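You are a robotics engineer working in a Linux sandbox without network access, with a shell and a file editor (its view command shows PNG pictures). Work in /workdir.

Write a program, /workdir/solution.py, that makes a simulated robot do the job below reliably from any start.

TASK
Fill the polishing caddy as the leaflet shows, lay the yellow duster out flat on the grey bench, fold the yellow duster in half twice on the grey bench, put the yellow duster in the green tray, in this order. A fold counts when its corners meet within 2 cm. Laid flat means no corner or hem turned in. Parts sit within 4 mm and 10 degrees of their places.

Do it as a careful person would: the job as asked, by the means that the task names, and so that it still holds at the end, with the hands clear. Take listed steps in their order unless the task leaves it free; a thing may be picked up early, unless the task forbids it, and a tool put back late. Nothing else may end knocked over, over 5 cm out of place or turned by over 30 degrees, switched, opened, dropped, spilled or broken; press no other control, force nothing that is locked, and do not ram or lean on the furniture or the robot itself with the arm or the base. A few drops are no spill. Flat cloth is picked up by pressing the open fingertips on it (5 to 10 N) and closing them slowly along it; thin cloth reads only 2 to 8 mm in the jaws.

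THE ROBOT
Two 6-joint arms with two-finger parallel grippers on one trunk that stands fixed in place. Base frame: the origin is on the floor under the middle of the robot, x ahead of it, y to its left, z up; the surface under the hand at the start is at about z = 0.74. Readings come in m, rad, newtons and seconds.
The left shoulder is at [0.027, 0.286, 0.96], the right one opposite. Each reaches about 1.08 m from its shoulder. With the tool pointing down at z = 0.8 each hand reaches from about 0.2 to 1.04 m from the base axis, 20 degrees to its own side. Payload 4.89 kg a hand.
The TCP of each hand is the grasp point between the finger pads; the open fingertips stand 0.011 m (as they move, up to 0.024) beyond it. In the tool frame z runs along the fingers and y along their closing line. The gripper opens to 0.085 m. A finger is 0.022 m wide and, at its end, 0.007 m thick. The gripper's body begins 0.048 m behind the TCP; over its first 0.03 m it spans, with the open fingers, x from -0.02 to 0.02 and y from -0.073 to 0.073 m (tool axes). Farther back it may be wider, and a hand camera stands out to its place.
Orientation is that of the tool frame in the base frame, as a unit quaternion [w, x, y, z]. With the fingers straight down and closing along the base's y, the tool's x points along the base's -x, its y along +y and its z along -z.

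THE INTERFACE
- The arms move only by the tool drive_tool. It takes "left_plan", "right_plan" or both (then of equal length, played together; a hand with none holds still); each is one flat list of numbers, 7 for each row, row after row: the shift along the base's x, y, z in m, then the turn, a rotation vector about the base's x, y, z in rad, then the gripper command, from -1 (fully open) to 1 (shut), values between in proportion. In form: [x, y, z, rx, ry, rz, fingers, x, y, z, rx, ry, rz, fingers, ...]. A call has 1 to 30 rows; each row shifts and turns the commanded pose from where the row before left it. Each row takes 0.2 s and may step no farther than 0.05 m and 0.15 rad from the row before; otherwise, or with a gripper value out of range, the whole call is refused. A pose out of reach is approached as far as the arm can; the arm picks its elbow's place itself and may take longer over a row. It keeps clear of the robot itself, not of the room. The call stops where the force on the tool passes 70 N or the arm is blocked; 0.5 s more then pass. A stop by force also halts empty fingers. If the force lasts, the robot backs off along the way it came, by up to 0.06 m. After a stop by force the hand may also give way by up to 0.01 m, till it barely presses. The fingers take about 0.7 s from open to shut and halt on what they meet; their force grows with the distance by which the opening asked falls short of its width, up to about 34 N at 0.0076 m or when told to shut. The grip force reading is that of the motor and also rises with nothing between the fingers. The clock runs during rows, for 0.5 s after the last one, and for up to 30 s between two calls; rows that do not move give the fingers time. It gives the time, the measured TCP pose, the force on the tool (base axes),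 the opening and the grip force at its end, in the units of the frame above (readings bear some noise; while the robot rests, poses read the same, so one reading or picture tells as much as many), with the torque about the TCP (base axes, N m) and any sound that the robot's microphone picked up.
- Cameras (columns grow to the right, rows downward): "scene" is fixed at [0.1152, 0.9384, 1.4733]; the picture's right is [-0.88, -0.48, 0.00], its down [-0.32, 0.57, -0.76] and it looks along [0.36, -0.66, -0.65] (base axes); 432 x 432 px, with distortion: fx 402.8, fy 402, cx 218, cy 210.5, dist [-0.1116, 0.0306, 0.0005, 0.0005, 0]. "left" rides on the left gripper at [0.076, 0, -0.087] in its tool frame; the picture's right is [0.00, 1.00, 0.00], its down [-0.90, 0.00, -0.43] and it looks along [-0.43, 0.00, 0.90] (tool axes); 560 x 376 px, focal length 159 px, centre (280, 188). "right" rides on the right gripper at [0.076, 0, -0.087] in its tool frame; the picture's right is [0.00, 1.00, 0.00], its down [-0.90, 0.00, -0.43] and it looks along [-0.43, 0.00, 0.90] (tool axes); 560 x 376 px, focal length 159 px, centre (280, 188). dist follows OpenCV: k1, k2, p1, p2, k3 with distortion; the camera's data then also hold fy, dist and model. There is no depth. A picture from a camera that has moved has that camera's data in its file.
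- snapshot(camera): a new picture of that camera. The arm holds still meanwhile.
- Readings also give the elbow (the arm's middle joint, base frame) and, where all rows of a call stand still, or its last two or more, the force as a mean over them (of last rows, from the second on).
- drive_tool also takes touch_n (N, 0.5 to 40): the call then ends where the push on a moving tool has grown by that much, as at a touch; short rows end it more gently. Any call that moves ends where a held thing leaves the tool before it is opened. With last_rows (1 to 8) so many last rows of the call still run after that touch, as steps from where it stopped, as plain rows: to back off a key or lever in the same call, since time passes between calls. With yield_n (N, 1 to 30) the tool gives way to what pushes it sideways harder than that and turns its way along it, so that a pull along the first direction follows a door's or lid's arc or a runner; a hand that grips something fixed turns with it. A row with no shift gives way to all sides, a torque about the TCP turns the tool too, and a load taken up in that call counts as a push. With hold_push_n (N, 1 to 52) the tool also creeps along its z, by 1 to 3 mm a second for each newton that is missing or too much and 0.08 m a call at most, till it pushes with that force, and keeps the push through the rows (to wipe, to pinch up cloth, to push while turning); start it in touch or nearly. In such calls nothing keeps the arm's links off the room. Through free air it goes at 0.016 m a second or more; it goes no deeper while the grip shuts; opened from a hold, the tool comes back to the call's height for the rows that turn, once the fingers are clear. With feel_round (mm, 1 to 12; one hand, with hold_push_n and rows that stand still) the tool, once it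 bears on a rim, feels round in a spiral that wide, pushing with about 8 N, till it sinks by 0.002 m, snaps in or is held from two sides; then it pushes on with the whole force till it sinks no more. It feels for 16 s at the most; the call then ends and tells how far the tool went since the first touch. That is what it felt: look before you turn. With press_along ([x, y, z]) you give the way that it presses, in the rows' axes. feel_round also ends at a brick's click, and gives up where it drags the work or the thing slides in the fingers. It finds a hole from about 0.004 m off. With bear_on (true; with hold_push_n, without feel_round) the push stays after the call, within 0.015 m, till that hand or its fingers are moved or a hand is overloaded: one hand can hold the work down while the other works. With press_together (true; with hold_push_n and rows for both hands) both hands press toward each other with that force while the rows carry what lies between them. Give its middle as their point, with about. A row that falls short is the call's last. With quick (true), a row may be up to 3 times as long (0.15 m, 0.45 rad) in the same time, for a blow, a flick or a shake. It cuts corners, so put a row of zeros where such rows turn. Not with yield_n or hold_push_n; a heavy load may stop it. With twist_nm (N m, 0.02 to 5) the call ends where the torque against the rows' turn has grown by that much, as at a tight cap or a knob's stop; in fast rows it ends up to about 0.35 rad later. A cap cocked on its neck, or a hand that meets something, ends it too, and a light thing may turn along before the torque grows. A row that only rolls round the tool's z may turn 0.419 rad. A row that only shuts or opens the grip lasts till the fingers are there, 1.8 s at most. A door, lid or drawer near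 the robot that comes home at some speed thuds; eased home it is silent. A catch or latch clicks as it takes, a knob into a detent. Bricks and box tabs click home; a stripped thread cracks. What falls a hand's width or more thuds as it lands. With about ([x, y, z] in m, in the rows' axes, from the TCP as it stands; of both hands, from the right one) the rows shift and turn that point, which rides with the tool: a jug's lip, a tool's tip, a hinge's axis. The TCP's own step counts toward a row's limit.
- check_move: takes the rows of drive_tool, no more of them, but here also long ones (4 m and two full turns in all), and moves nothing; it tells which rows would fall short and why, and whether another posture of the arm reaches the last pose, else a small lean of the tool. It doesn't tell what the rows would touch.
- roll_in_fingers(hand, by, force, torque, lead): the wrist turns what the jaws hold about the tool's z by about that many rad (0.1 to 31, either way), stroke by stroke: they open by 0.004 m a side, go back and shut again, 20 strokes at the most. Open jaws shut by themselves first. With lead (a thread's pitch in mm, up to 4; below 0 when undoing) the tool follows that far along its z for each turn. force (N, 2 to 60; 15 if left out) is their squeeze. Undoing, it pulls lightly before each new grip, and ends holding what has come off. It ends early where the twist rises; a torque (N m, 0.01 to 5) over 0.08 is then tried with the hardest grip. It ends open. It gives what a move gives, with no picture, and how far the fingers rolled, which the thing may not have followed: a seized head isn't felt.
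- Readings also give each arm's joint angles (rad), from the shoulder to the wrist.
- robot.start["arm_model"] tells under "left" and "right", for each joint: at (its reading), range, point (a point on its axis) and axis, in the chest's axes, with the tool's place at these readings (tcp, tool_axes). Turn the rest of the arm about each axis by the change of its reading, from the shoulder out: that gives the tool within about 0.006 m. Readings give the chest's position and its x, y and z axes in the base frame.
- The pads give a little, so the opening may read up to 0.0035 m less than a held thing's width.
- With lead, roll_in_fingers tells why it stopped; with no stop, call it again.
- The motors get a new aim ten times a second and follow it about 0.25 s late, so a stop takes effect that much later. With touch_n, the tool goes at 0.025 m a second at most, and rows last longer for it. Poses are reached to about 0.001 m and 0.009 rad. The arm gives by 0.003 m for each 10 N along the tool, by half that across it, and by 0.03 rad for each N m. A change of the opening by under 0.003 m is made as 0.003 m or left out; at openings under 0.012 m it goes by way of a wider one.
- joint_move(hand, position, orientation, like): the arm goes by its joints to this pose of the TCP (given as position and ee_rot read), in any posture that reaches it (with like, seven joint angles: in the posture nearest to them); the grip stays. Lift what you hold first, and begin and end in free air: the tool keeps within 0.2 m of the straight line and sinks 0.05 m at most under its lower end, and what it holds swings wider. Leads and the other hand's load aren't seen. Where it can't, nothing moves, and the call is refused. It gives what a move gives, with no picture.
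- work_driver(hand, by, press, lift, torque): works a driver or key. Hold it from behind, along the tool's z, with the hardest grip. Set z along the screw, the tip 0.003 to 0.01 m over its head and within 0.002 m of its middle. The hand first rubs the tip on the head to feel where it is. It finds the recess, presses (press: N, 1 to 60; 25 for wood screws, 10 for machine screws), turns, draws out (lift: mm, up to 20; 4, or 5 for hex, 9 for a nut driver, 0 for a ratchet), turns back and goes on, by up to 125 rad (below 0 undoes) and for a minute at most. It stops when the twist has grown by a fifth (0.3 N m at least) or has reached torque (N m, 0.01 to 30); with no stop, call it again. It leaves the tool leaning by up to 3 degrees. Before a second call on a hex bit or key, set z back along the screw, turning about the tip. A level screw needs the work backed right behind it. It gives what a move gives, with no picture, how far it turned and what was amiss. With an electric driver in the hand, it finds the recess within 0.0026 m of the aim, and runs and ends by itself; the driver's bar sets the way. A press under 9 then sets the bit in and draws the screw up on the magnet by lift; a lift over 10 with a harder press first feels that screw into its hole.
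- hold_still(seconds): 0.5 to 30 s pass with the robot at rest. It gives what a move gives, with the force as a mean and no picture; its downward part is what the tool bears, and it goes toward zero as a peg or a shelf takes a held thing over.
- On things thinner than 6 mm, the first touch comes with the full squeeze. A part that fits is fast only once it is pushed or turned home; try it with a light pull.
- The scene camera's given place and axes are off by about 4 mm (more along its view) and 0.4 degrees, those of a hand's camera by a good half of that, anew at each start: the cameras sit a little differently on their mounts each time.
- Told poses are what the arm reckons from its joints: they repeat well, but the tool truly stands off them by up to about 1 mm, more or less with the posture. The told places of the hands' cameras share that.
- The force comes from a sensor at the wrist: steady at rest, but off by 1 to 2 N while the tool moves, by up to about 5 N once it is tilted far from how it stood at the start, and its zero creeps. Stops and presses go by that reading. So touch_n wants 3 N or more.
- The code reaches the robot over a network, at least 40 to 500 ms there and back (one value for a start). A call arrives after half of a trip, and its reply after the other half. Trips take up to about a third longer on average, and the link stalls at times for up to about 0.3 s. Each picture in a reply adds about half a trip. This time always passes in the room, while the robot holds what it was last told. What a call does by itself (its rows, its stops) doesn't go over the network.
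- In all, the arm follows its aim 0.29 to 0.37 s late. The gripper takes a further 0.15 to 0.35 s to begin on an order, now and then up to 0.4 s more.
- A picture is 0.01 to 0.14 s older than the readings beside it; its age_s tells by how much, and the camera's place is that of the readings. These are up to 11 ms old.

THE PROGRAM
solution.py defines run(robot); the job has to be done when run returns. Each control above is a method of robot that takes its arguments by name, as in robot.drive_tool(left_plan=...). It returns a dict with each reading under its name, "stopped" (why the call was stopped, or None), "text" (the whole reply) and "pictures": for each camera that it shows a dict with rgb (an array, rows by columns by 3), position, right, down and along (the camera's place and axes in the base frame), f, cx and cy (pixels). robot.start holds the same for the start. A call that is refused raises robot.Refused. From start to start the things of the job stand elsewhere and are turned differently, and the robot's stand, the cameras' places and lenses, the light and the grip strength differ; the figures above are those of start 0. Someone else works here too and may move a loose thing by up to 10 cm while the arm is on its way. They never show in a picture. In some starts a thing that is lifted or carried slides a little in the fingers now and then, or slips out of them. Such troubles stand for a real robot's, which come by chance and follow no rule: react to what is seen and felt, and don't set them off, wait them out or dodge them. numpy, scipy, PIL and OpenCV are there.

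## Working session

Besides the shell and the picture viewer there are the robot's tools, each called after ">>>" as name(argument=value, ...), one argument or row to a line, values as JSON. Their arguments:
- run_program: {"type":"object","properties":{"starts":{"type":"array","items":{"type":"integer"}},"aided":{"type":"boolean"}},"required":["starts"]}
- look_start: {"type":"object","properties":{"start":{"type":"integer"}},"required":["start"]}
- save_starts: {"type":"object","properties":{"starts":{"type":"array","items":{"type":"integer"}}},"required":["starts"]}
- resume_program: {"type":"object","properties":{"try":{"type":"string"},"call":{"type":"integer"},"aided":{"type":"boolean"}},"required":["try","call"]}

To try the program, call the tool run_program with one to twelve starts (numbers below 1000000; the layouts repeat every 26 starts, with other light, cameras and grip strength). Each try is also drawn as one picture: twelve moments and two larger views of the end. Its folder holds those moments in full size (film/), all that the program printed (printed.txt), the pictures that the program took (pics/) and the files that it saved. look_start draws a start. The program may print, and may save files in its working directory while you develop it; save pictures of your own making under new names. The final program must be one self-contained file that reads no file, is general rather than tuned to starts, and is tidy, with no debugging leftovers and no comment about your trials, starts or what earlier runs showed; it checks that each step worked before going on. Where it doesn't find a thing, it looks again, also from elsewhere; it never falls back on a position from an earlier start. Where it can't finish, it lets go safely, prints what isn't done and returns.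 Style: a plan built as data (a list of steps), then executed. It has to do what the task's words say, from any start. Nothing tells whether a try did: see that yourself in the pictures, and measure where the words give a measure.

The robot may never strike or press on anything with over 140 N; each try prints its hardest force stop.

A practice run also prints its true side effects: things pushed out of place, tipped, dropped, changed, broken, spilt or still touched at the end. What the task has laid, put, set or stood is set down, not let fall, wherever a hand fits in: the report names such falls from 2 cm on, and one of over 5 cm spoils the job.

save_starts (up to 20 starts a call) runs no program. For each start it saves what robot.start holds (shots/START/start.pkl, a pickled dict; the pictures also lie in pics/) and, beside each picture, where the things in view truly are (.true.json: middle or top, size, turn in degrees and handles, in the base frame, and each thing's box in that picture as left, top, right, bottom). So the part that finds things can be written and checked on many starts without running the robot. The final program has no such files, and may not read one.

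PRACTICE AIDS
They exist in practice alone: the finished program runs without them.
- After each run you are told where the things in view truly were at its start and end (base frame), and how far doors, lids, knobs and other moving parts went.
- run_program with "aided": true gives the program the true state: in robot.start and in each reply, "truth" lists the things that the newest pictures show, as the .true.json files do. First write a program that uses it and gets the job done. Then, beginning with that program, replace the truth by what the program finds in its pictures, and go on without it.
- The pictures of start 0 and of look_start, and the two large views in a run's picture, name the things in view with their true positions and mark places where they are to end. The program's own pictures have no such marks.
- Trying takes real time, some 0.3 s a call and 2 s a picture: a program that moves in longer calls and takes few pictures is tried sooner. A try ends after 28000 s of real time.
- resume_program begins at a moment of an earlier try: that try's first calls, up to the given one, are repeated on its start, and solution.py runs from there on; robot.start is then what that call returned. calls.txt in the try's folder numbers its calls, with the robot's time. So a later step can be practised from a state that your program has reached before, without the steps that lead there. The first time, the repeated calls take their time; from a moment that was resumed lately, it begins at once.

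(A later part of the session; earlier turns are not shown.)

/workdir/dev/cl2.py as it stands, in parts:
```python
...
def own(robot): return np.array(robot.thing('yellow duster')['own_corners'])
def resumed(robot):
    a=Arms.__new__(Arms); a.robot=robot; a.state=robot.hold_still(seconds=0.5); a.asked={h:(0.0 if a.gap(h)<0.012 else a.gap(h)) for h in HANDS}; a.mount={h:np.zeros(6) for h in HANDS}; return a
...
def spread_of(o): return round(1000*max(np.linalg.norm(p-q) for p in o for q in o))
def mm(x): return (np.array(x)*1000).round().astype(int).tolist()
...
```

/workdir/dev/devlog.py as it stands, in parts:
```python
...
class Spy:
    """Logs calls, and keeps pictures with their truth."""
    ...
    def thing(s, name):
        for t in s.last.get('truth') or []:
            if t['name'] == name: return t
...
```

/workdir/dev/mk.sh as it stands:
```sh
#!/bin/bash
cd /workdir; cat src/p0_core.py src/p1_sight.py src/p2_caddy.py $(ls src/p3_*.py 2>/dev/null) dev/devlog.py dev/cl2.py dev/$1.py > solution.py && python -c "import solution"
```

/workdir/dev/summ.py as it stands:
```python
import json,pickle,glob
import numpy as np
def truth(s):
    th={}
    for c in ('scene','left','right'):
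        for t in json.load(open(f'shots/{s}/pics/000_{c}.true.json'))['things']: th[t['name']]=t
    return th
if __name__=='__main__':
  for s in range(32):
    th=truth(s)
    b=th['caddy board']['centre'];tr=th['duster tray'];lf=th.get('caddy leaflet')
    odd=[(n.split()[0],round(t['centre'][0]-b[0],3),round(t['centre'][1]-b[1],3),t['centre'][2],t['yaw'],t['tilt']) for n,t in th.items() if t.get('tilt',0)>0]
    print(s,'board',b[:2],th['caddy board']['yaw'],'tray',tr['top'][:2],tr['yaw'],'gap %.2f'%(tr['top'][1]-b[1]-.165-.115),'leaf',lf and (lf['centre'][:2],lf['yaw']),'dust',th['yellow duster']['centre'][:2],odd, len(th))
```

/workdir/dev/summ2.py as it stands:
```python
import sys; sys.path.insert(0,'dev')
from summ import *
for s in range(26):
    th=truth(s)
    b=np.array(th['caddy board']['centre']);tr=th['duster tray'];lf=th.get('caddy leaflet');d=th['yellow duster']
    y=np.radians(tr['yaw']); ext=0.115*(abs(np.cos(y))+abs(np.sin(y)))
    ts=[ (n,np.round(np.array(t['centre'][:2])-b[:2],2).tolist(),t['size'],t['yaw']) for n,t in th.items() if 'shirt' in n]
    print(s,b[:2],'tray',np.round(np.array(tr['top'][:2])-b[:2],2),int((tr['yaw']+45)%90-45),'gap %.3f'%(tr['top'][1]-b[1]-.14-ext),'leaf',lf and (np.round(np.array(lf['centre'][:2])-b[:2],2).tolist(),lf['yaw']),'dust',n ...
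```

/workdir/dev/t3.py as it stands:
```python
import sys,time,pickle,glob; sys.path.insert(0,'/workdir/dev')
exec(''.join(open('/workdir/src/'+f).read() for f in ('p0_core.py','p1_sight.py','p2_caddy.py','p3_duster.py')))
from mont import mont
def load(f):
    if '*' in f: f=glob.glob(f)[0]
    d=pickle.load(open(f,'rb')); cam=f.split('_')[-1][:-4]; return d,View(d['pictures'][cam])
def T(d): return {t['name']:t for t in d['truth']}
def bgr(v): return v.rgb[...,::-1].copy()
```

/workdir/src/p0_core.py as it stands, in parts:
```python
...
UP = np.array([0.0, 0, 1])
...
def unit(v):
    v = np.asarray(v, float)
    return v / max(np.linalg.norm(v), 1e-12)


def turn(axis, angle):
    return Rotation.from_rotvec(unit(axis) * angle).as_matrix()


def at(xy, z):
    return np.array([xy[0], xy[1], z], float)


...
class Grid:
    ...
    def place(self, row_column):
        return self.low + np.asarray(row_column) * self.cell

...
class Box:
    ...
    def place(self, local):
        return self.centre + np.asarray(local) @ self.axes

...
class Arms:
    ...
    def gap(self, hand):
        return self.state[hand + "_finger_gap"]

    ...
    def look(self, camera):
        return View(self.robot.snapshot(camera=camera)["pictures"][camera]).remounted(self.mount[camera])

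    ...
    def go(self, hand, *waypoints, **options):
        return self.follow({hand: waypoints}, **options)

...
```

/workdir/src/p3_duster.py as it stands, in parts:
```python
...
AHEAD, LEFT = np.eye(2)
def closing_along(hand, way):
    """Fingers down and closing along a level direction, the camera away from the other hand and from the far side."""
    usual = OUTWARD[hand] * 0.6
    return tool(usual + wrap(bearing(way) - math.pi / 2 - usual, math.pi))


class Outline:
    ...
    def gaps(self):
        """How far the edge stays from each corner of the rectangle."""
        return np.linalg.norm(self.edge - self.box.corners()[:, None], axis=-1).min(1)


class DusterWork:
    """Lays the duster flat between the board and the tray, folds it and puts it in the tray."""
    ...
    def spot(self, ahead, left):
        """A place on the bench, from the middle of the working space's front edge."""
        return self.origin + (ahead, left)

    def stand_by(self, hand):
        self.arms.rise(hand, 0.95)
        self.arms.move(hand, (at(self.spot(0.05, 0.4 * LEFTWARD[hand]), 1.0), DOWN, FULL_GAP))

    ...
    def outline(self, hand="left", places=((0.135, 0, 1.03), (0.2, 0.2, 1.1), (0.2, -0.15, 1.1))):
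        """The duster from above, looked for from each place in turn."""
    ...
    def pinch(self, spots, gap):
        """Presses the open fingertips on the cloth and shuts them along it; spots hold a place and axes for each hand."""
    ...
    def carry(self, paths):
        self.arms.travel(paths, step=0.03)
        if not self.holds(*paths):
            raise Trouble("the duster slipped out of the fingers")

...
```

View /workdir/runs/031_start18/film.png

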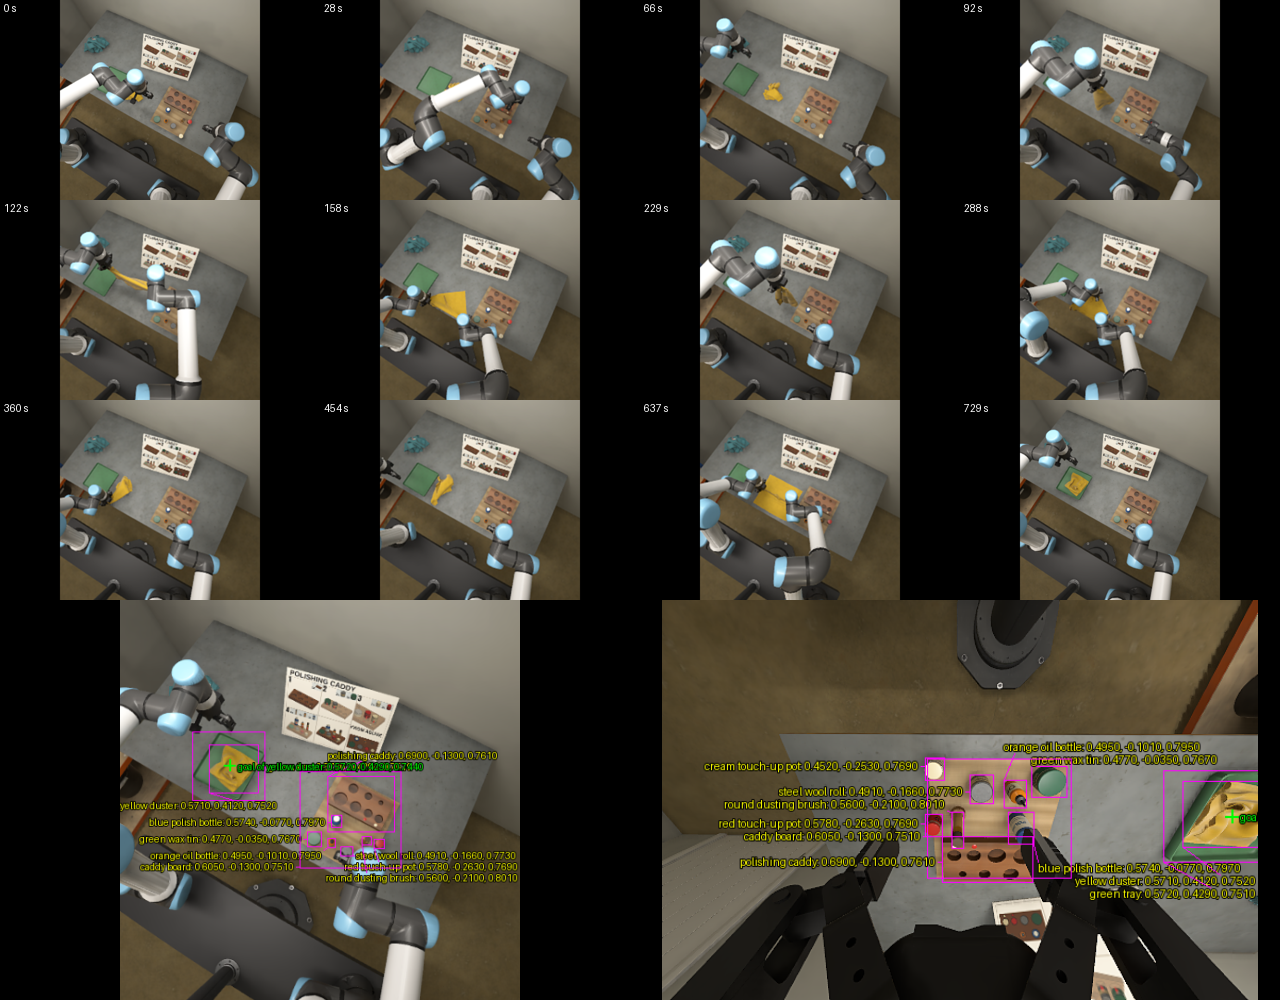

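```bash
cd /workdir; python dev/story.py 18 031_start11 031_start17 031_start18; cat dev/exp10.py; python dev/summ2.py | head -40
```

```text
031_start11 (015:0.2) |UNCOVER_HEM (016:0.2) pinch 0.0088 H=0.403 (018:0.36) pinch 0.0033 0.0029 S=0.397 (019:0.42) (020:0.42) pinch 0.0029 0.0029 S=0.206 (021:0.74) (022:0.76) |SHAKE_OUT pinch 0.0024 0.0033 S=0.282 (023:0.64) (024:0.98) |SHAKE_OUT pinch 0.0024 0.0024 S=0.279 (025:0.74) (026:1.0) |FOLD_ONCE (027:1.0) pinch 0.0024 0.0024 (028:0.42) |FOLD_AGAIN (029:0.42) pinch 0.004 (030:0.23) |PUT_IN_TRAY (033:0.23) pinch 0.0079 

031_start17 |SLIDE_TRAY (017:0.23) |UNCOVER_HEM (018:0.23) pinch 0.004 H=0.319 (020:0.35) pinch 0.004 0.002 S=0.315 (021:0.43) (022:0.43) pinch 0.004 0.002 S=0.273 (023:0.87) (024:0.88) |SHAKE_OUT pinch 0.0023 0.0032 S=0.286 (025:0.72) (026:1.0) |FOLD_ONCE (027:1.0) pinch 0.0023 0.0023 (028:0.42) |FOLD_AGAIN (029:0.42) pinch 0.0049 (030:0.22) |SLIDE_TRAY |PUT_IN_TRAY (037:0.22) pinch 0.0068 

031_start18 |SLIDE_TRAY (017:0.18) |UNCOVER_HEM (018:0.18) pinch 0.0026 H=0.347 (020:0.36) pinch 0.0026 0.0033 S=0.346 (021:0.28) (022:0.28) pinch 0.0017 0.0026 S=0.360 (023:0.57) (024:0.57) pinch 0.0036 0.0036 [STOP w 1 (right hand): the held thing left the tool; the comm] !! spread the duster slipped out of the fingers |LET_GO (025:0.35) |UNCOVER_HEM (026:0.35) pinch 0.0043 H=0.371 (028:0.25) pinch 0.0043 0.002 S=0.337 (029:0.49) (030:0.49) pinch 0.0033 0.0023 S=0.248 (031:0.81) (032:0.81) pinch 0.0026 0.0023 [STOP w 1 (right hand): the held thing left the tool; the comm] !! spread the duster slipped out of the fingers |LET_GO (033:0.26) |UNCOVER_HEM (034:0.26) pinch 0.0043 H=0.395 (036:0.31) pinch 0.0043 0.0026 S=0.382 (037:0.41) (038:0.41) pinch 0.0033 0.0026 [STOP w 1 (right hand): the held thing left the tool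; the comm] !! spread the duster slipped out of the fingers |LET_GO (039:0.25) |UNCOVER_HEM (040:0.25) pinch 0.0036 H=0.319 (042:0.35) pinch 0.0036 0.0023 S=0.270 (043:0.39) (044:0.39) pinch 0.0053 0.0023 S=0.240 (045:0.83) (046:0.83) |SHAKE_OUT pinch 0.0023 0.0023 S=0.283 (047:0.68) (048:0.98) |FOLD_ONCE (049:0.98) pinch 0.0023 0.0023 (050:0.5) |FOLD_AGAIN (051:0.5) pinch 0.0089 (052:0.26) |SLIDE_TRAY |PUT_IN_TRAY (059:0.26) pinch 0.0059 

def run(robot):
    robot=Spy(robot); a=resumed(robot)
    front=0.45; yc=0.205
    b=topv(a,robot,front,yc); b=b[np.argsort(-b[:,1])]
    l,r=b[:2].mean(0),b[2:].mean(0); h=unit(l-r); a.into=np.zeros(2)
    R=tool(math.atan2(h[1],h[0])-math.pi)
    pinchN(a,{'left':(l-h*0.014,R),'right':(r+h*0.014,R)})
    s=np.linalg.norm(a.place('left')-a.place('right')); Y={'left':yc+s/2-0.002,'right':yc-s/2+0.002}; R=tool(-math.pi/2)
    must(a.follow({k:[(at([a.place(k)[0],Y[k]],0.86),R),(at([front+0.22,Y[k]],0.925),),(at([front+0.29,Y[k]],0.925),),(None,)] for k in HANDS},step=0.03))
    holding(a); a.look('left')
    must(a.follow({k:[(at([front+0.20,Y[k]],0.875),),(at([front+0.10,Y[k]],0.785),),(at([front+0.045,Y[k]],0.772),)] for k in HANDS},step=0.03))
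    a.look('left')
    a.follow({h:[(None,None,0.03),(None,)] for h in HANDS}); up(a,0.06)
    b=topv(a,robot,front,yc); b=b[np.argsort(-b[:,0])]
    f,n=b[:2].mean(0),b[2:].mean(0); h=unit(f-n); y=math.atan2(h[1],h[0])
    sp={'left':(f-h*0.018,tool(y,-0.2)),'right':(n+h*0.018,tool(y,0.2))}
    a.follow({k:[(at(q+(h if k=='left' else -h)*0.05,0.9),R,0.05)] for k,(q,R) in sp.items()})
    pinchN(a,sp,0.05)
    s=np.linalg.norm(a.place('left')-a.place('right')); xm=front+0.12; X={'left':xm+s/2-0.001,'right':xm-s/2+0.001}; R={'left':tool(0,-0.2),'right':tool(0,0.2)}
    must(a.follow({k:[(at([X[k],a.place(k)[1]],0.86),R[k]),(at([X[k],yc+0.05],0.925),),(at([X[k],yc+0.12],0.925),),(None,)] for k in HANDS},step=0.03))
    holding(a); a.look('scene')
    must(a.follow({k:[(at([X[k],yc+0.03],0.875),),(at([X[k],yc-0.07],0.787),),(at([X[k],yc-0.11],0.776),)] for k in HANDS},step=0.03))
    a.look('right')
    a.follow({h:[(None,None,0.035),(None,)] for h in HANDS}); up(a,0.06)
    a.follow({'right':[(at([front+0.0,yc-0.3],0.98),)]})
    b=topv(a,robot,front,yc)
0 [ 0.605 -0.13 ] tray [-0.04  0.66] 14 gap 0.386 leaf None dust [0.04 0.34] z [0.741, 0.746, 0.742, 0.741] []
1 [ 0.655 -0.13 ] tray [-0.04  0.64] -11 gap 0.366 leaf ([0.24, 0.44], -93.0) dust [-0.01  0.33] z [0.741, 0.741, 0.758, 0.741] []
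2 [ 0.605 -0.03 ] tray [-0.02  0.62] -14 gap 0.344 leaf None dust [0.03 0.31] z [0.741, 0.746, 0.793, 0.741] []
3 [ 0.605 -0.13 ] tray [0.01 0.66] 13 gap 0.377 leaf ([0.34, 0.3], -94.0) dust [-0.03  0.36] z [0.741, 0.741, 0.761, 0.741] 
4 [ 0.655 -0.13 ] tray [0.   0.57] -2 gap 0.308 leaf ([0.37, 0.29], -89.0) dust [0.03 0.34] z [0.741, 0.741, 0.795, 0.741] 
5 [ 0.605 -0.13 ] tray [0.02 0.6 ] 24 gap 0.307 leaf ([0.35, 0.23], -74.0) dust [0.05 0.36] z [0.748, 0.741, 0.791, 0.743] 
6 [ 0.605 -0.13 ] tray [0.01 0.65] -35 gap 0.347 leaf ([0.31, 0.36], -94.0) dust [-0.04  0.35] z [0.741, 0.741, 0.786, 0.741] 
7 [ 0.605 -0.13 ] tray [0.06 0.66] 17 gap 0.378 leaf ([0.32, 0.21], -88.0) dust [0.05 0.32] z [0.741, 0.741, 0.801, 0.741] 
8 [ 0.655 -0.08 ] tray [-0.02  0.68] -5 gap 0.413 leaf ([0.28, 0.38], -106.0) dust [0.03 0.38] z [0.741, 0.742, 0.798, 0.746] 
9 [ 0.605 -0.08 ] tray [-0.04  0.55] 7 gap 0.280 leaf ([0.25, 0.4], -87.0) dust [0.02 0.36] z [0.741, 0.741, 0.795, 0.76] 
10 [ 0.655 -0.03 ] tray [-0.02  0.53] 5 gap 0.269 leaf ([0.28, 0.39], -105.0) dust [0.01 0.35] z [0.741, 0.741, 0.791, 0.757] 
11 [ 0.655 -0.23 ] tray [0.   0.69] -2 gap 0.435 leaf None dust [-0.01  0.33] z [0.744, 0.742, 0.789, 0.746] 
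12 [ 0.655 -0.08 ] tray [-0.04  0.63] 1 gap 0.371 leaf ([0.36, 0.34], -90.0) dust [-0.07  0.37] z [0.741, 0.741, 0.798, 0.741] 
13 [ 0.655 -0.23 ] tray [0.06 0.69] 6 gap 0.420 leaf None dust [0.   0.33] z [0.741, 0.741, 0.786, 0.741] 
14 [ 0.605 -0.13 ] tray [-0.03  0.55] -5 gap 0.285 leaf ([0.32, 0.36], -79.0) dust [-0.    0.32] z [0.741, 0.745, 0.802, 0.741] 
15 [ 0.655 -0.23 ] tray [0.03 0.58] -7 gap 0.312 leaf ([0.32, 0.24], -94.0) dust [0.03 0.31] z [0.741, 0.741, 0.741, 0.741] 
16 [ 0.605 -0.03 ] tray [0.   0.55] -2 gap 0.295 leaf ([0.29, 0.42], -103.0) dust [0.04 0.33] z [0.741, 0.747, 0.788, 0.741] 
17 [ 0.605 -0.13 ] tray [-0.07  0.59] -5 gap 0.324 leaf ([0.25, 0.4], -96.0) dust [0.01 0.36] z [0.741, 0.746, 0.741, 0.741] 
18 [ 0.605 -0.13 ] tray [-0.03  0.56] 3 gap 0.297 leaf ([0.33, 0.25], -79.0) dust [-0.03  0.37] z [0.741, 0.741, 0.802, 0.752] 
19 [ 0.655 -0.13 ] tray [-0.02  0.61] 15 gap 0.330 leaf None dust [0.02 0.34] z [0.741, 0.747, 0.787, 0.741] 
20 [ 0.655 -0.03 ] tray [-0.02  0.63] 15 gap 0.352 leaf ([0.3, 0.38], -98.0) dust [0.04 0.37] z [0.741, 0.742, 0.799, 0.741] 
21 [ 0.605 -0.13 ] tray [-0.03  0.6 ] -34 gap 0.298 leaf None dust [0.05 0.36] z [0.741, 0.741, 0.797, 0.745] 
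22 [ 0.655 -0.18 ] tray [0.02 0.59] 23 gap 0.297 leaf None dust [0.02 0.38] z [0.741, 0.742, 0.741, 0.752] 
23 [ 0.605 -0.13 ] tray [0.  0.6] -39 gap 0.294 leaf ([0.31, 0.31], -94.0) dust [0.03 0.36] z [0.744, 0.741, 0.774, 0.741] 
24 [ 0.605 -0.13 ] tray [-0.05  0.68] 0 gap 0.422 leaf ([0.25, 0.42], -87.0) dust [-0.07  0.3 ] z [0.741, 0.741, 0.788, 0.741] 
25 [ 0.605 -0.23 ] tray [0.03 0.55] 31 gap 0.248 leaf None dust [-0.05  0.32] z [0.741, 0.741, 0.741, 0.741] 
```

View /workdir/view/a.png

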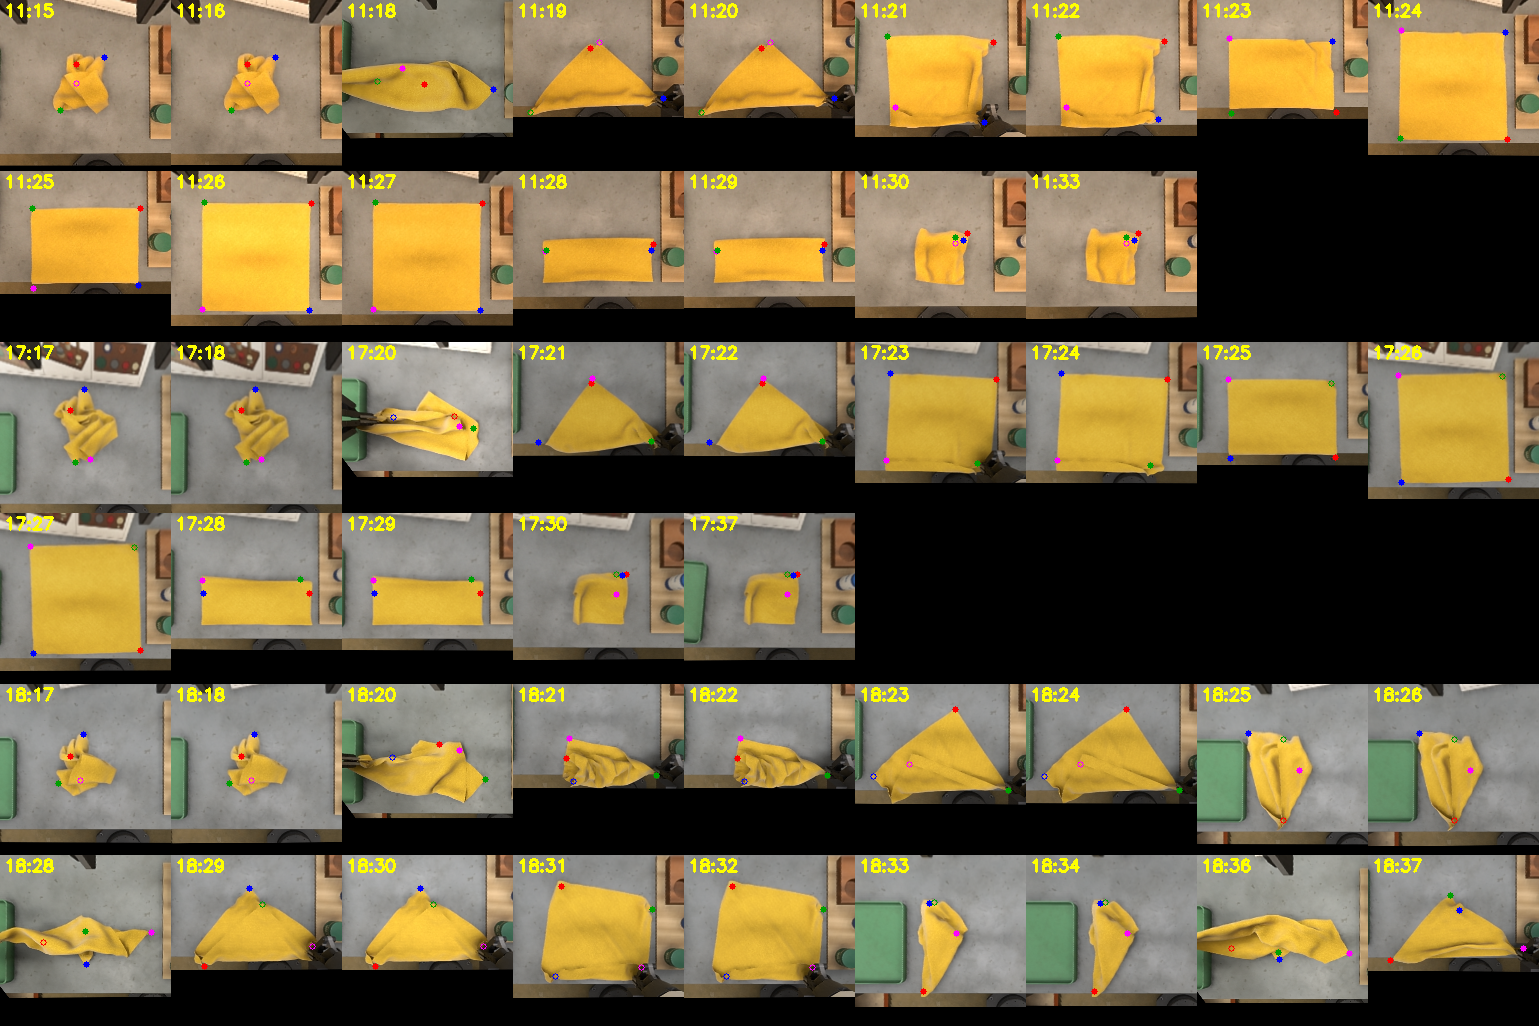

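```bash
cd /workdir; python - <<'E'
import pickle,glob
d=pickle.load(open(sorted(glob.glob('runs/031_start18/snap*'))[-1],'rb'))
for t in d['truth']:
    if t['name'] in('yellow duster','green tray'): print(t)
E
cat runs/031_start18/printed.txt; ls runs/031_start18; tail -40 runs/031_start18/log.txt | cut -c1-260
```

```text
{'name': 'yellow duster', 'centre': [0.571, 0.412, 0.752], 'corners': [[0.482, 0.347, 0.745], [0.639, 0.322, 0.745], [0.644, 0.488, 0.758], [0.513, 0.491, 0.745]], 'top_z': 0.781, 'own_corners': [[0.639, 0.322, 0.745], [0.618, 0.351, 0.752], [0.627, 0.33, 0.75], [0.631, 0.328, 0.747]], 'lies_open': 0.24}
{'name': 'green tray', 'centre': [0.572, 0.429, 0.751], 'size': [0.23, 0.23, 0.022], 'yaw': -87.0, 'tilt': 0, 'foot_top_z': [0.74, 0.762]}
make_room t 67.7 open 0.18 top 0.807 [76, 86, 88, 97, 148, 162]
duster: the duster slipped out of the fingers; trying again
duster: the duster slipped out of the fingers; trying again
duster: the duster slipped out of the fingers; trying again
lay_flat t 623.5 open 0.98 top 0.749 [313, 313, 314, 316, 442, 446]
fold_once t 655.4 open 0.5 top 0.756 [8, 10, 310, 314, 314, 318]
fold_again t 679.3 open 0.26 top 0.766 [4, 10, 11, 13, 14, 20]
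return_tray t 700.6 open 0.26 top 0.766 [4, 10, 11, 13, 14, 20]
put_in_tray t 728.4 open 0.24 top 0.781 [5, 10, 15, 23, 27, 36]
calls.txt
film
film.png
log.txt
pics
printed.txt
snap001_right.pkl
snap002_right.pkl
snap003_right.pkl
snap004_right.pkl
snap005_right.pkl
snap006_right.pkl
snap007_left.pkl
snap008_left.pkl
snap009_left.pkl
snap010_left.pkl
snap011_left.pkl
snap012_left.pkl
snap013_left.pkl
snap014_left.pkl
snap015_left.pkl
snap016_left.pkl
snap017_left.pkl
snap018_left.pkl
snap019_right.pkl
snap020_right.pkl
snap021_left.pkl
snap022_left.pkl
snap023_left.pkl
snap024_left.pkl
snap025_left.pkl
snap026_left.pkl
snap027_right.pkl
snap028_right.pkl
snap029_left.pkl
snap030_left.pkl
snap031_left.pkl
snap032_left.pkl
snap033_left.pkl
snap034_left.pkl
snap035_right.pkl
snap036_right.pkl
snap037_left.pkl
snap038_left.pkl
snap039_left.pkl
snap040_left.pkl
snap041_right.pkl
snap042_right.pkl
snap043_left.pkl
snap044_left.pkl
snap045_left.pkl
snap046_left.pkl
snap047_left.pkl
snap048_left.pkl
snap049_left.pkl
snap050_left.pkl
snap051_left.pkl
snap052_left.pkl
snap053_left.pkl
snap054_left.pkl
snap055_left.pkl
snap056_left.pkl
snap057_left.pkl
snap058_left.pkl
snap059_left.pkl
snap060_left.pkl
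snap061_left.pkl
solution.py
#302 t=689.0 real=2238 drive_tool {'left_plan': 1, 'touch_n': 4} left:p=[0.4282, 0.5497, 0.775] F=[0.1, -0.1, 0.7] gap=0.0304 gf=0.0
#303 t=690.6 real=2240 drive_tool {'left_plan': 2} left:p=[0.4287, 0.5501, 0.7751] F=[-0.1, 0.4, 1.2] gap=0.0026 gf=18.2
#304 t=693.0 real=2243 drive_tool {'left_plan': 8} left:p=[0.4584, 0.4227, 0.7751] F=[-0.5, 0.9, 0.9] gap=0.0026 gf=18.8
#305 t=694.6 real=2245 drive_tool {'left_plan': 2} left:p=[0.4588, 0.4228, 0.7751] F=[-0.2, 0.2, 0.1] gap=0.03 gf=0.1
#306 t=696.2 real=2246 drive_tool {'left_plan': 4} left:p=[0.4586, 0.4225, 0.9501] F=[0.1, -0.1, -0.1] gap=0.03 gf=0.0
   < slide_tray True
   > find_tray
#307 t=699.2 real=2250 drive_tool {'left_plan': 11} left:p=[0.6615, 0.4707, 1.0499] F=[-0.1, 0.2, -0.1] gap=0.0851 gf=0.0
#308 t= real=2251 snapshot {'camera': 'left'}  snap055 open=0.26 top=0.766 own=[[0.606, 0.092, 0.741], [0.594, 0.09, 0.744], [0.596, 0.093, 0.743], [0.59, 0.08, 0.741]]
#309 t=700.6 real=2252 drive_tool {'left_plan': 2} left:p=[0.6479, 0.4295, 1.0007] F=[-0.1, -0.3, -0.1] gap=0.0851 gf=0.2
#310 t= real=2253 snapshot {'camera': 'left'}  snap056 open=0.26 top=0.766 own=[[0.606, 0.092, 0.741], [0.594, 0.09, 0.744], [0.596, 0.093, 0.743], [0.59, 0.08, 0.741]]
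   < find_tray [0.5716, 0.4293] 3.0 true ([0.572, 0.429, 0.751], 3.0)
   > put_in_tray
   > find_tray
#311 t=702.3 real=2254 drive_tool {'left_plan': 2} left:p=[0.6609, 0.4711, 1.0495] F=[-0.3, -0.3, -0.2] gap=0.0851 gf=0.0
#312 t= real=2255 snapshot {'camera': 'left'}  snap057 open=0.26 top=0.766 own=[[0.606, 0.092, 0.741], [0.594, 0.09, 0.744], [0.596, 0.093, 0.743], [0.59, 0.08, 0.741]]
#313 t=703.8 real=2256 drive_tool {'left_plan': 2} left:p=[0.6496, 0.4295, 0.9997] F=[0.1, 0.2, 0.1] gap=0.0851 gf=0.0
#314 t= real=2257 snapshot {'camera': 'left'}  snap058 open=0.26 top=0.766 own=[[0.606, 0.092, 0.741], [0.594, 0.09, 0.744], [0.596, 0.093, 0.743], [0.59, 0.08, 0.741]]
   < find_tray [0.5724, 0.4294] 3.0 true ([0.572, 0.429, 0.751], 3.0)
   > outline
#315 t=706.1 real=2259 drive_tool {'left_plan': 5} left:p=[0.6039, 0.1962, 1.0307] F=[-0.1, 0.2, -0.5] gap=0.0851 gf=0.1
#316 t= real=2260 snapshot {'camera': 'left'}  snap059 open=0.26 top=0.766 own=[[0.606, 0.092, 0.741], [0.594, 0.09, 0.744], [0.596, 0.093, 0.743], [0.59, 0.08, 0.741]]
   < outline box [0.5304, 0.1576] -0.018 [0.1632, 0.1662] share 0.247 gaps [4, 4, 11, 22] hem False
   > pinch
#317 t=708.5 real=2263 drive_tool {'left_plan': 7} left:p=[0.531, 0.1929, 0.7708] F=[0.0, 0.2, 0.0] gap=0.0752 gf=0.0
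#318 t=710.2 real=2269 drive_tool {'left_plan': 1, 'touch_n': 4} left:p=[0.5314, 0.1933, 0.7579] F=[0.1, 0.1, 2.1] gap=0.0742 gf=0.9 STOP stopped in row 1 (left hand): the force on the tool changed by as much as was asked; the commanded pose now li
#319 t=714.6 real=2288 drive_tool {'left_plan': 9, 'hold_push_n': 7} left:p=[0.5317, 0.1938, 0.7684] F=[-0.1, 2.2, 6.5] gap=0.0059 gf=15.1
#320 t=715.8 real=2293 drive_tool {'left_plan': 2} left:p=[0.5306, 0.1932, 0.7775] F=[0.0, -0.3, -0.6] gap=0.0059 gf=14.6
   < pinch True 0.0059 0.0851
#321 t=720.1 real=2311 drive_tool {'left_plan': 17} left:p=[0.5715, 0.435, 0.7848] F=[0.4, -0.6, 0.6] gap=0.0059 gf=14.9
#322 t=721.6 real=2317 drive_tool {'left_plan': 1, 'touch_n': 3} left:p=[0.5724, 0.435, 0.7745] F=[0.0, 0.5, 1.3] gap=0.0059 gf=14.9 STOP stopped in row 1 (left hand): the force on the tool changed by as much as was asked; the commanded pose now li
#323 t=723.8 real=2325 drive_tool {'left_plan': 7, 'hold_push_n': 5} left:p=[0.57, 0.4726, 0.7727] F=[0.0, -0.6, -0.1] gap=0.0756 gf=0.1
   > find_tray
#324 t=725.4 real=2328 drive_tool {'left_plan': 4} left:p=[0.5699, 0.4726, 0.9499] F=[-0.7, -0.6, -0.1] gap=0.0756 gf=0.0
#325 t=726.8 real=2329 drive_tool {'left_plan': 3} left:p=[0.6611, 0.4702, 1.0498] F=[-0.2, -0.5, -0.2] gap=0.0851 gf=0.0
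#326 t= real=2330 snapshot {'camera': 'left'}  snap060 open=0.24 top=0.781 own=[[0.639, 0.322, 0.745], [0.618, 0.351, 0.752], [0.627, 0.33, 0.75], [0.631, 0.328, 0.747]]
#327 t=728.4 real=2331 drive_tool {'left_plan': 2} left:p=[0.6478, 0.4298, 1.0003] F=[0.3, 0.1, 0.0] gap=0.0851 gf=0.1
#328 t= real=2332 snapshot {'camera': 'left'}  snap061 open=0.24 top=0.781 own=[[0.639, 0.322, 0.745], [0.618, 0.351, 0.752], [0.627, 0.33, 0.75], [0.631, 0.328, 0.747]]
   < find_tray [0.5716, 0.4293] 3.0 true ([0.572, 0.429, 0.751], 3.0)
   origin [0.393, 0.1959]
```

```bash
cd /workdir; cat runs/032_start1/printed.txt; cat dev/pinches.py; python dev/pinches.py '031*' | head -70
```

```text
B 3.0 6.1 [(0.0023, 12.2), (0.0031, 4.4)] [(0.0023, 12.8), (0.0027, 3.8)]
C 6.5 0.0 [(0.0027, 6.1), (0.0035, 30.0)] [(0.002, 4.0), (0.0023, 29.4)]
D 3.3 6.2 [(0.0027, 7.6), (0.002, 10.0)] [(0.0027, 7.3), (0.002, 8.9)]
B 2.2 6.1 [(0.0023, 5.1), (0.0027, 4.6)] [(0.0023, 5.2), (0.0023, 4.5)]
C 6.4 0.0 [(0.002, 29.9), (0.0062, 8.2)] [(0.002, 29.8), (0.0, 13.8)]
D 3.1 6.3 [(0.0023, 10.1), (0.0023, 3.1)] [(0.0023, 10.0), (0.0023, 2.9)]
B 2.7 6.1 [(0.0027, 3.7), (0.0031, 4.8)] [(0.002, 30.3), (0.002, 29.8)]
C 6.4 0.0 [(0.002, 30.1), (0.0039, 4.7)] [(0.002, 30.2), (0.002, 30.1)]
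D 2.7 6.3 [(0.0027, 4.7), (0.0027, 3.3)] [(0.0023, 5.0), (0.0027, 3.2)]
import sys,re,glob
for run in sorted(sum([glob.glob('runs/'+r) for r in sys.argv[1:]],[])):
    t0=0;out=[]
    for l in open(run+'/log.txt'):
        m=re.match(r'#(\d+) t=(\S+) real=(\d+) drive_tool (\{.*?\})',l)
        if m:
            t=float(m[2])
            if "'hold_push_n': 7" in m[4] or "'hold_push_n': 8" in m[4]:
                out.append(f"{t-t0:.1f}s:"+'/'.join(f"{float(g)*1000:.1f},{float(f):.0f}" for g,f in re.findall(r'gap=(\S+) gf=(\S+)',l)))
            t0=t
    print(run[5:],' '.join(out))
031_start0 3.9s:3.1,34 8.3s:5.2,4 4.7s:2.3,34 3.6s:2.3,34 4.1s:2.3,34 8.3s:2.3,14 3.9s:2.3,33 4.0s:4.4,34 3.8s:3.6,33 7.8s:2.3,16 8.2s:6.0,9 3.5s:2.3,33 8.0s:4.4,4
031_start10 8.5s:5.3,6 4.7s:0.0,22 4.1s:0.0,22 9.3s:4.3,3 4.5s:2.9,27 8.2s:7.2,14 4.4s:4.3,26 7.9s:4.8,3 3.8s:3.6,26 8.6s:4.8,6 8.6s:4.8,5 4.0s:6.5,22 8.4s:4.3,6 8.8s:3.6,3
031_start11 3.2s:9.9,33 8.3s:2.9,13 8.1s:3.3,8 7.7s:3.3,4/3.3,5 3.5s:2.4,36/2.4,36 4.3s:2.4,36/2.4,36 4.5s:6.4,25 9.2s:8.4,15
031_start17 5.7s:4.0,22 4.1s:2.0,23 8.7s:4.3,4 8.6s:4.0,2/4.0,4 8.6s:2.3,23/4.0,3 9.9s:4.9,4 5.1s:6.8,19
031_start18 4.6s:3.3,22 8.0s:3.3,4 3.2s:1.7,23 8.0s:4.3,7 4.5s:10.6,21 8.0s:4.0,7 8.9s:3.3,4 8.1s:7.3,10 3.8s:4.3,23 7.8s:3.3,6 8.1s:6.3,11 7.8s:6.9,10 5.0s:2.3,23 7.8s:5.9,6 8.1s:3.3,3/3.6,3 6.6s:2.3,23/2.3,23 5.6s:9.2,22 4.4s:5.9,15
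031_start24 8.0s:6.0,6 8.3s:4.8,4 8.4s:6.8,10 8.3s:5.2,4 8.2s:4.8,5 4.2s:2.8,28 4.2s:8.0,25 3.9s:6.8,21
```

```bash
cd /workdir; cat runs/028_start1/printed.txt runs/029_start1/printed.txt; cat runs/017_start1/printed.txt | head -30; grep -n "fold_once" -A22 runs/031_start17/log.txt | cut -c1-330 | head -60
```

```text
0.075 7 2 torque [[-0.03, 0.05, 0.01]]
pinched dy [-33, 30, 25, -31] dx [0, -4, -2, 1] 0.0035
Traceback (most recent call last):
  File "solution.py", line 903, in run
    must(a.go(h,(at(c,0.84),),(at(c-d*0.03,0.90),),(at(c-d*0.10,0.915),),(None,),(None,),step=0.03)); a.look('scene'); o=own(robot)
                                                                                                      ~~~~~~^^^^^^^^^
  File "solution.py", line 249, in look
    return View(self.robot.snapshot(camera=camera)["pictures"][camera]).remounted(self.mount[camera])
                                                                                  ~~~~~~~~~~^^^^^^^^
KeyError: 'scene'
0.085 7 6 torque [[-0.03, 0.08, 0.0]]
pinched dy [-32, 32, 33, -31] dx [0, -2, -2, 0] 0.0039
hang [[-81, -2, 150], [-61, 35, 153], [-61, 29, 155], [-74, -5, 154]] 0.0039
laid 21
end 21 [[6, 12, 0], [-3, -7, 0], [-4, -5, -1], [-1, 1, -1]]
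163:   > fold_once
164-   > outline
165-#114 t=275.4 real=719 drive_tool {'left_plan': 1} left:p=[0.6042, 0.1913, 1.0298] F=[0.5, 0.2, 0.5] gap=0.0851 gf=0.1
166-#115 t= real=721 snapshot {'camera': 'left'}  snap027 open=1.0 top=0.762 own=[[0.416, 0.025, 0.746], [0.408, 0.338, 0.741], [0.724, 0.349, 0.741], [0.72, 0.043, 0.762]]
167-   < outline box [0.5686, 0.1867] 0.026 [0.3208, 0.3191] share 0.992 gaps [6, 7, 3, 9] hem True
168-   > pinch
169-#116 t=280.6 real=727 drive_tool {'left_plan': 16, 'right_plan': 16} left:p=[0.5648, 0.3318, 0.779] F=[-0.4, 0.1, 1.1] gap=0.0452 gf=0.0 right:p=[0.572, 0.041, 0.7786] F=[0.6, 0.5, 0.3] gap=0.0452 gf=0.0
170-#117 t=282.8 real=732 drive_tool {'left_plan': 1, 'right_plan': 1, 'touch_n': 4} left:p=[0.5652, 0.3319, 0.7632] F=[0.0, -0.3, 2.5] gap=0.0452 gf=0.2 right:p=[0.5721, 0.0409, 0.7628] F=[0.1, -0.2, 1.8] gap=0.0452 gf=0.1 STOP stopped in row 1 (left hand): the force on the tool changed by as much as was asked; the commanded po
171-#118 t=291.4 real=764 drive_tool {'left_plan': 7, 'right_plan': 7, 'hold_push_n': 7} left:p=[0.5656, 0.3321, 0.7652] F=[1.6, -0.9, 6.4] gap=0.0023 gf=22.9 right:p=[0.573, 0.0413, 0.7649] F=[0.8, 0.6, 7.5] gap=0.004 gf=3.2
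172-#119 t=293.5 real=771 drive_tool {'left_plan': 2, 'right_plan': 2} left:p=[0.5646, 0.332, 0.774] F=[-0.2, -0.5, -0.2] gap=0.0023 gf=23.0 right:p=[0.5721, 0.0409, 0.7735] F=[0.1, 0.5, -0.4] gap=0.0023 gf=23.0
173-   < pinch True 0.0023 0.0023
174-#120 t=298.7 real=796 drive_tool {'left_plan': 20, 'right_plan': 20} left:p=[0.4537, 0.3349, 0.7757] F=[-0.1, 0.0, 0.2] gap=0.0023 gf=22.9 right:p=[0.4536, 0.0481, 0.7756] F=[0.7, 0.2, 0.4] gap=0.0023 gf=22.2
175-#121 t=300.6 real=804 drive_tool {'left_plan': 2, 'right_plan': 2} left:p=[0.4538, 0.3348, 0.7757] F=[-0.1, 0.3, 0.2] gap=0.0304 gf=0.0 right:p=[0.4537, 0.0481, 0.7756] F=[0.6, 0.2, -0.1] gap=0.0304 gf=0.1
176-#122 t=302.3 real=810 drive_tool {'left_plan': 3, 'right_plan': 3} left:p=[0.4539, 0.3354, 0.8997] F=[-0.6, -0.1, -0.3] gap=0.0304 gf=0.1 right:p=[0.4536, 0.0479, 0.9009] F=[-0.5, 0.1, -0.1] gap=0.0304 gf=0.1
177-#123 t=303.9 real=813 drive_tool {'right_plan': 2} right:p=[0.4538, 0.048, 0.9495] F=[-0.2, 0.2, -0.5] gap=0.0304 gf=0.1
178-#124 t=307.5 real=816 drive_tool {'right_plan': 12} right:p=[0.4421, -0.2085, 0.9998] F=[0.2, 0.2, 0.2] gap=0.0851 gf=0.1
179-   > outline
180-#125 t=309.1 real=818 drive_tool {'left_plan': 2} left:p=[0.4535, 0.3352, 0.9499] F=[0.0, -0.3, 0.1] gap=0.0304 gf=0.1
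181-#126 t=312.6 real=822 drive_tool {'left_plan': 12} left:p=[0.6051, 0.1911, 1.0301] F=[-0.2, 0.6, 1.1] gap=0.0848 gf=0.0
182-#127 t= real=823 snapshot {'camera': 'left'}  snap028 open=0.42 top=0.757 own=[[0.528, 0.034, 0.741], [0.528, 0.347, 0.741], [0.564, 0.35, 0.741], [0.568, 0.063, 0.741]]
183-   < outline box [0.5058, 0.1913] -0.003 [0.1419, 0.3252] share 0.417 gaps [4, 3, 2, 16] hem True
184-   > fold_again
185-   > outline
```

```bash
cd /workdir; cat > dev/exp16.py <<'E'
def leaning(axes,way,lean): return turn(np.cross(UP,at(way,0)),lean)@axes
def rel(robot,a,tag,hand='left'):
    robot.snapshot(camera=hand); o=own(robot); t=robot.thing('yellow duster')
    print(tag,'spread',spread_of(o),mm(o-o.mean(0)),'top',t['top_z'],'gap',a.gap(hand),a.state[hand+'_grasp_force']); return o
def run(robot):
    robot=Spy(robot); a=resumed(robot); a.look('left'); o0=own(robot); d=DusterWork(a,None); d.origin=np.array([0.445,0.205])
    far=o0.mean(0)[:2]; L=o0[o0[:,1]>far[1]].mean(0)[:2]; Rr=o0[o0[:,1]<far[1]].mean(0)[:2]; w=unit(L-Rr); n=np.array([w[1],-w[0]])
    d.stand_by('right')
    c=far-n*0.08; h='left'
    d.pinch({h:(c,closing_along(h,w))},0.075)
    a.look('left'); e=own(robot)-o0; print('pinched dy',mm(e[:,1]),'dx',mm(e[:,0]),a.gap(h))
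    R=closing_along(h,LEFT); s=d.spot(0.14,-0.15)
    d.carry({h:[(at(c,0.86),),(at(c-0.04*LEFT,0.915),),(at(s,0.92),R),(None,),(None,),(None,)]})
    robot.snapshot(camera='scene'); print('hang',mm(a.place(h)-own(robot)))
    d.carry({h:[(at(s+LEFT*0.075,0.885),leaning(R,LEFT,0.2)),(at(s+LEFT*0.19,0.79),leaning(R,LEFT,0.7)),(at(s+LEFT*0.225,0.773),leaning(R,LEFT,0.75))]})
    rel(robot,a,'laid')
    a.go(h,(None,None,0.022),(None,)); rel(robot,a,'opened')
    a.go(h,(a.place(h)+at(LEFT*0.04,0.012),),(a.place(h)+at(LEFT*0.06,0.1),R),step=0.02)
    sh=d.outline(); rel(robot,a,'end'); print(sh.box.size,sh.box.yaw,mm(sh.gaps()))
E
bash dev/mk.sh exp16
```

```text
(no output)
```

>>> resume_program(
  try="017_start1",
  call=91,
  aided=true,
)

```text
start 1: the program ran to its end; ended at 227 s after 19 calls; force stops 0; side effects: none; picture: runs/033_start1/film.png
truly, at the start (base frame, m): green wax tin middle [0.544, -0.029, 0.767], turned 176.0 degrees; steel wool roll middle [0.498, -0.155, 0.773], turned 41.0 degrees; red touch-up pot middle [0.495, -0.223, 0.769], turned 45.0 degrees; cream touch-up pot middle [0.56, -0.245, 0.769], turned 127.0 degrees; blue polish bottle middle [0.61, -0.05, 0.797], turned -90.0 degrees; orange oil bottle middle [0.581, -0.167, 0.795], turned -157.0 degrees; round dusting brush middle [0.61, -0.21, 0.801], turned -90.0 degrees; yellow duster middle [0.641, 0.199, 0.758], its own corners [[0.705, 0.241, 0.741], [0.737, 0.153, 0.741], [0.605, 0.224, 0.758], [0.604, 0.304, 0.741]], 26% lying open; grey bench top [0.845, 0.2, 0.74], turned -90.0 degrees; duster tray top [0.616, 0.511, 0.744], turned -101.0 degrees; polishing caddy middle [0.74, -0.13, 0.761], turned -90.0 degrees; caddy board middle [0.655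, -0.13, 0.751], turned -90.0 degrees; green tray middle [0.616, 0.511, 0.751], turned -101.0 degrees; caddy leaflet middle [0.89, 0.311, 0.873], turned -93.0 degrees
truly, at the end (base frame, m): green wax tin middle [0.544, -0.029, 0.767], turned 176.0 degrees; steel wool roll middle [0.498, -0.155, 0.773], turned 41.0 degrees; red touch-up pot middle [0.495, -0.223, 0.769], turned 45.0 degrees; cream touch-up pot middle [0.56, -0.245, 0.769], turned 127.0 degrees; blue polish bottle middle [0.61, -0.05, 0.797], turned -90.0 degrees; orange oil bottle middle [0.581, -0.167, 0.795], turned -157.0 degrees; round dusting brush middle [0.61, -0.21, 0.801], turned -90.0 degrees; yellow duster middle [0.592, 0.211, 0.745], its own corners [[0.67, 0.153, 0.742], [0.664, 0.135, 0.744], [0.664, 0.123, 0.741], [0.668, 0.142, 0.741]], 27% lying open; grey bench top [0.845, 0.2, 0.74], turned -90.0 degrees; duster tray top [0.616, 0.511, 0.744], turned -101.0 degrees; caddy board middle [0.655, -0.13, 0.751], turned -90.0 degrees; caddy leaflet middle [0.89, 0.311, 0.873], turned -93.0 degrees; polishing caddy middle [0.74, -0.13, 0.761], turned -90.0 degrees; green tray middle [0.616, 0.511, 0.751], turned -101.0 degrees
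pinched dy [-32, 30, 26, -30] dx [-1, -3, -1, -1] 0.0035
hang [[-79, -2, 151], [-45, 33, 159], [-55, 15, 172], [-77, -4, 153]]
laid spread 31 [[4, 14, -1], [-3, -3, 3], [-2, -16, -2], [2, 4, -2]] top 0.779 gap 0.0035 8.2
opened spread 31 [[3, 14, 0], [-3, -3, 2], [-3, -16, -1], [1, 3, -1]] top 0.774 gap 0.0222 0.0
end spread 31 [[3, 15, 0], [-3, -3, 2], [-3, -15, -1], [1, 4, -1]] top 0.769 gap 0.085 0.0
[0.1568918 0.1730571] -0.002030394015076098 [4, 10, 11, 9]
```

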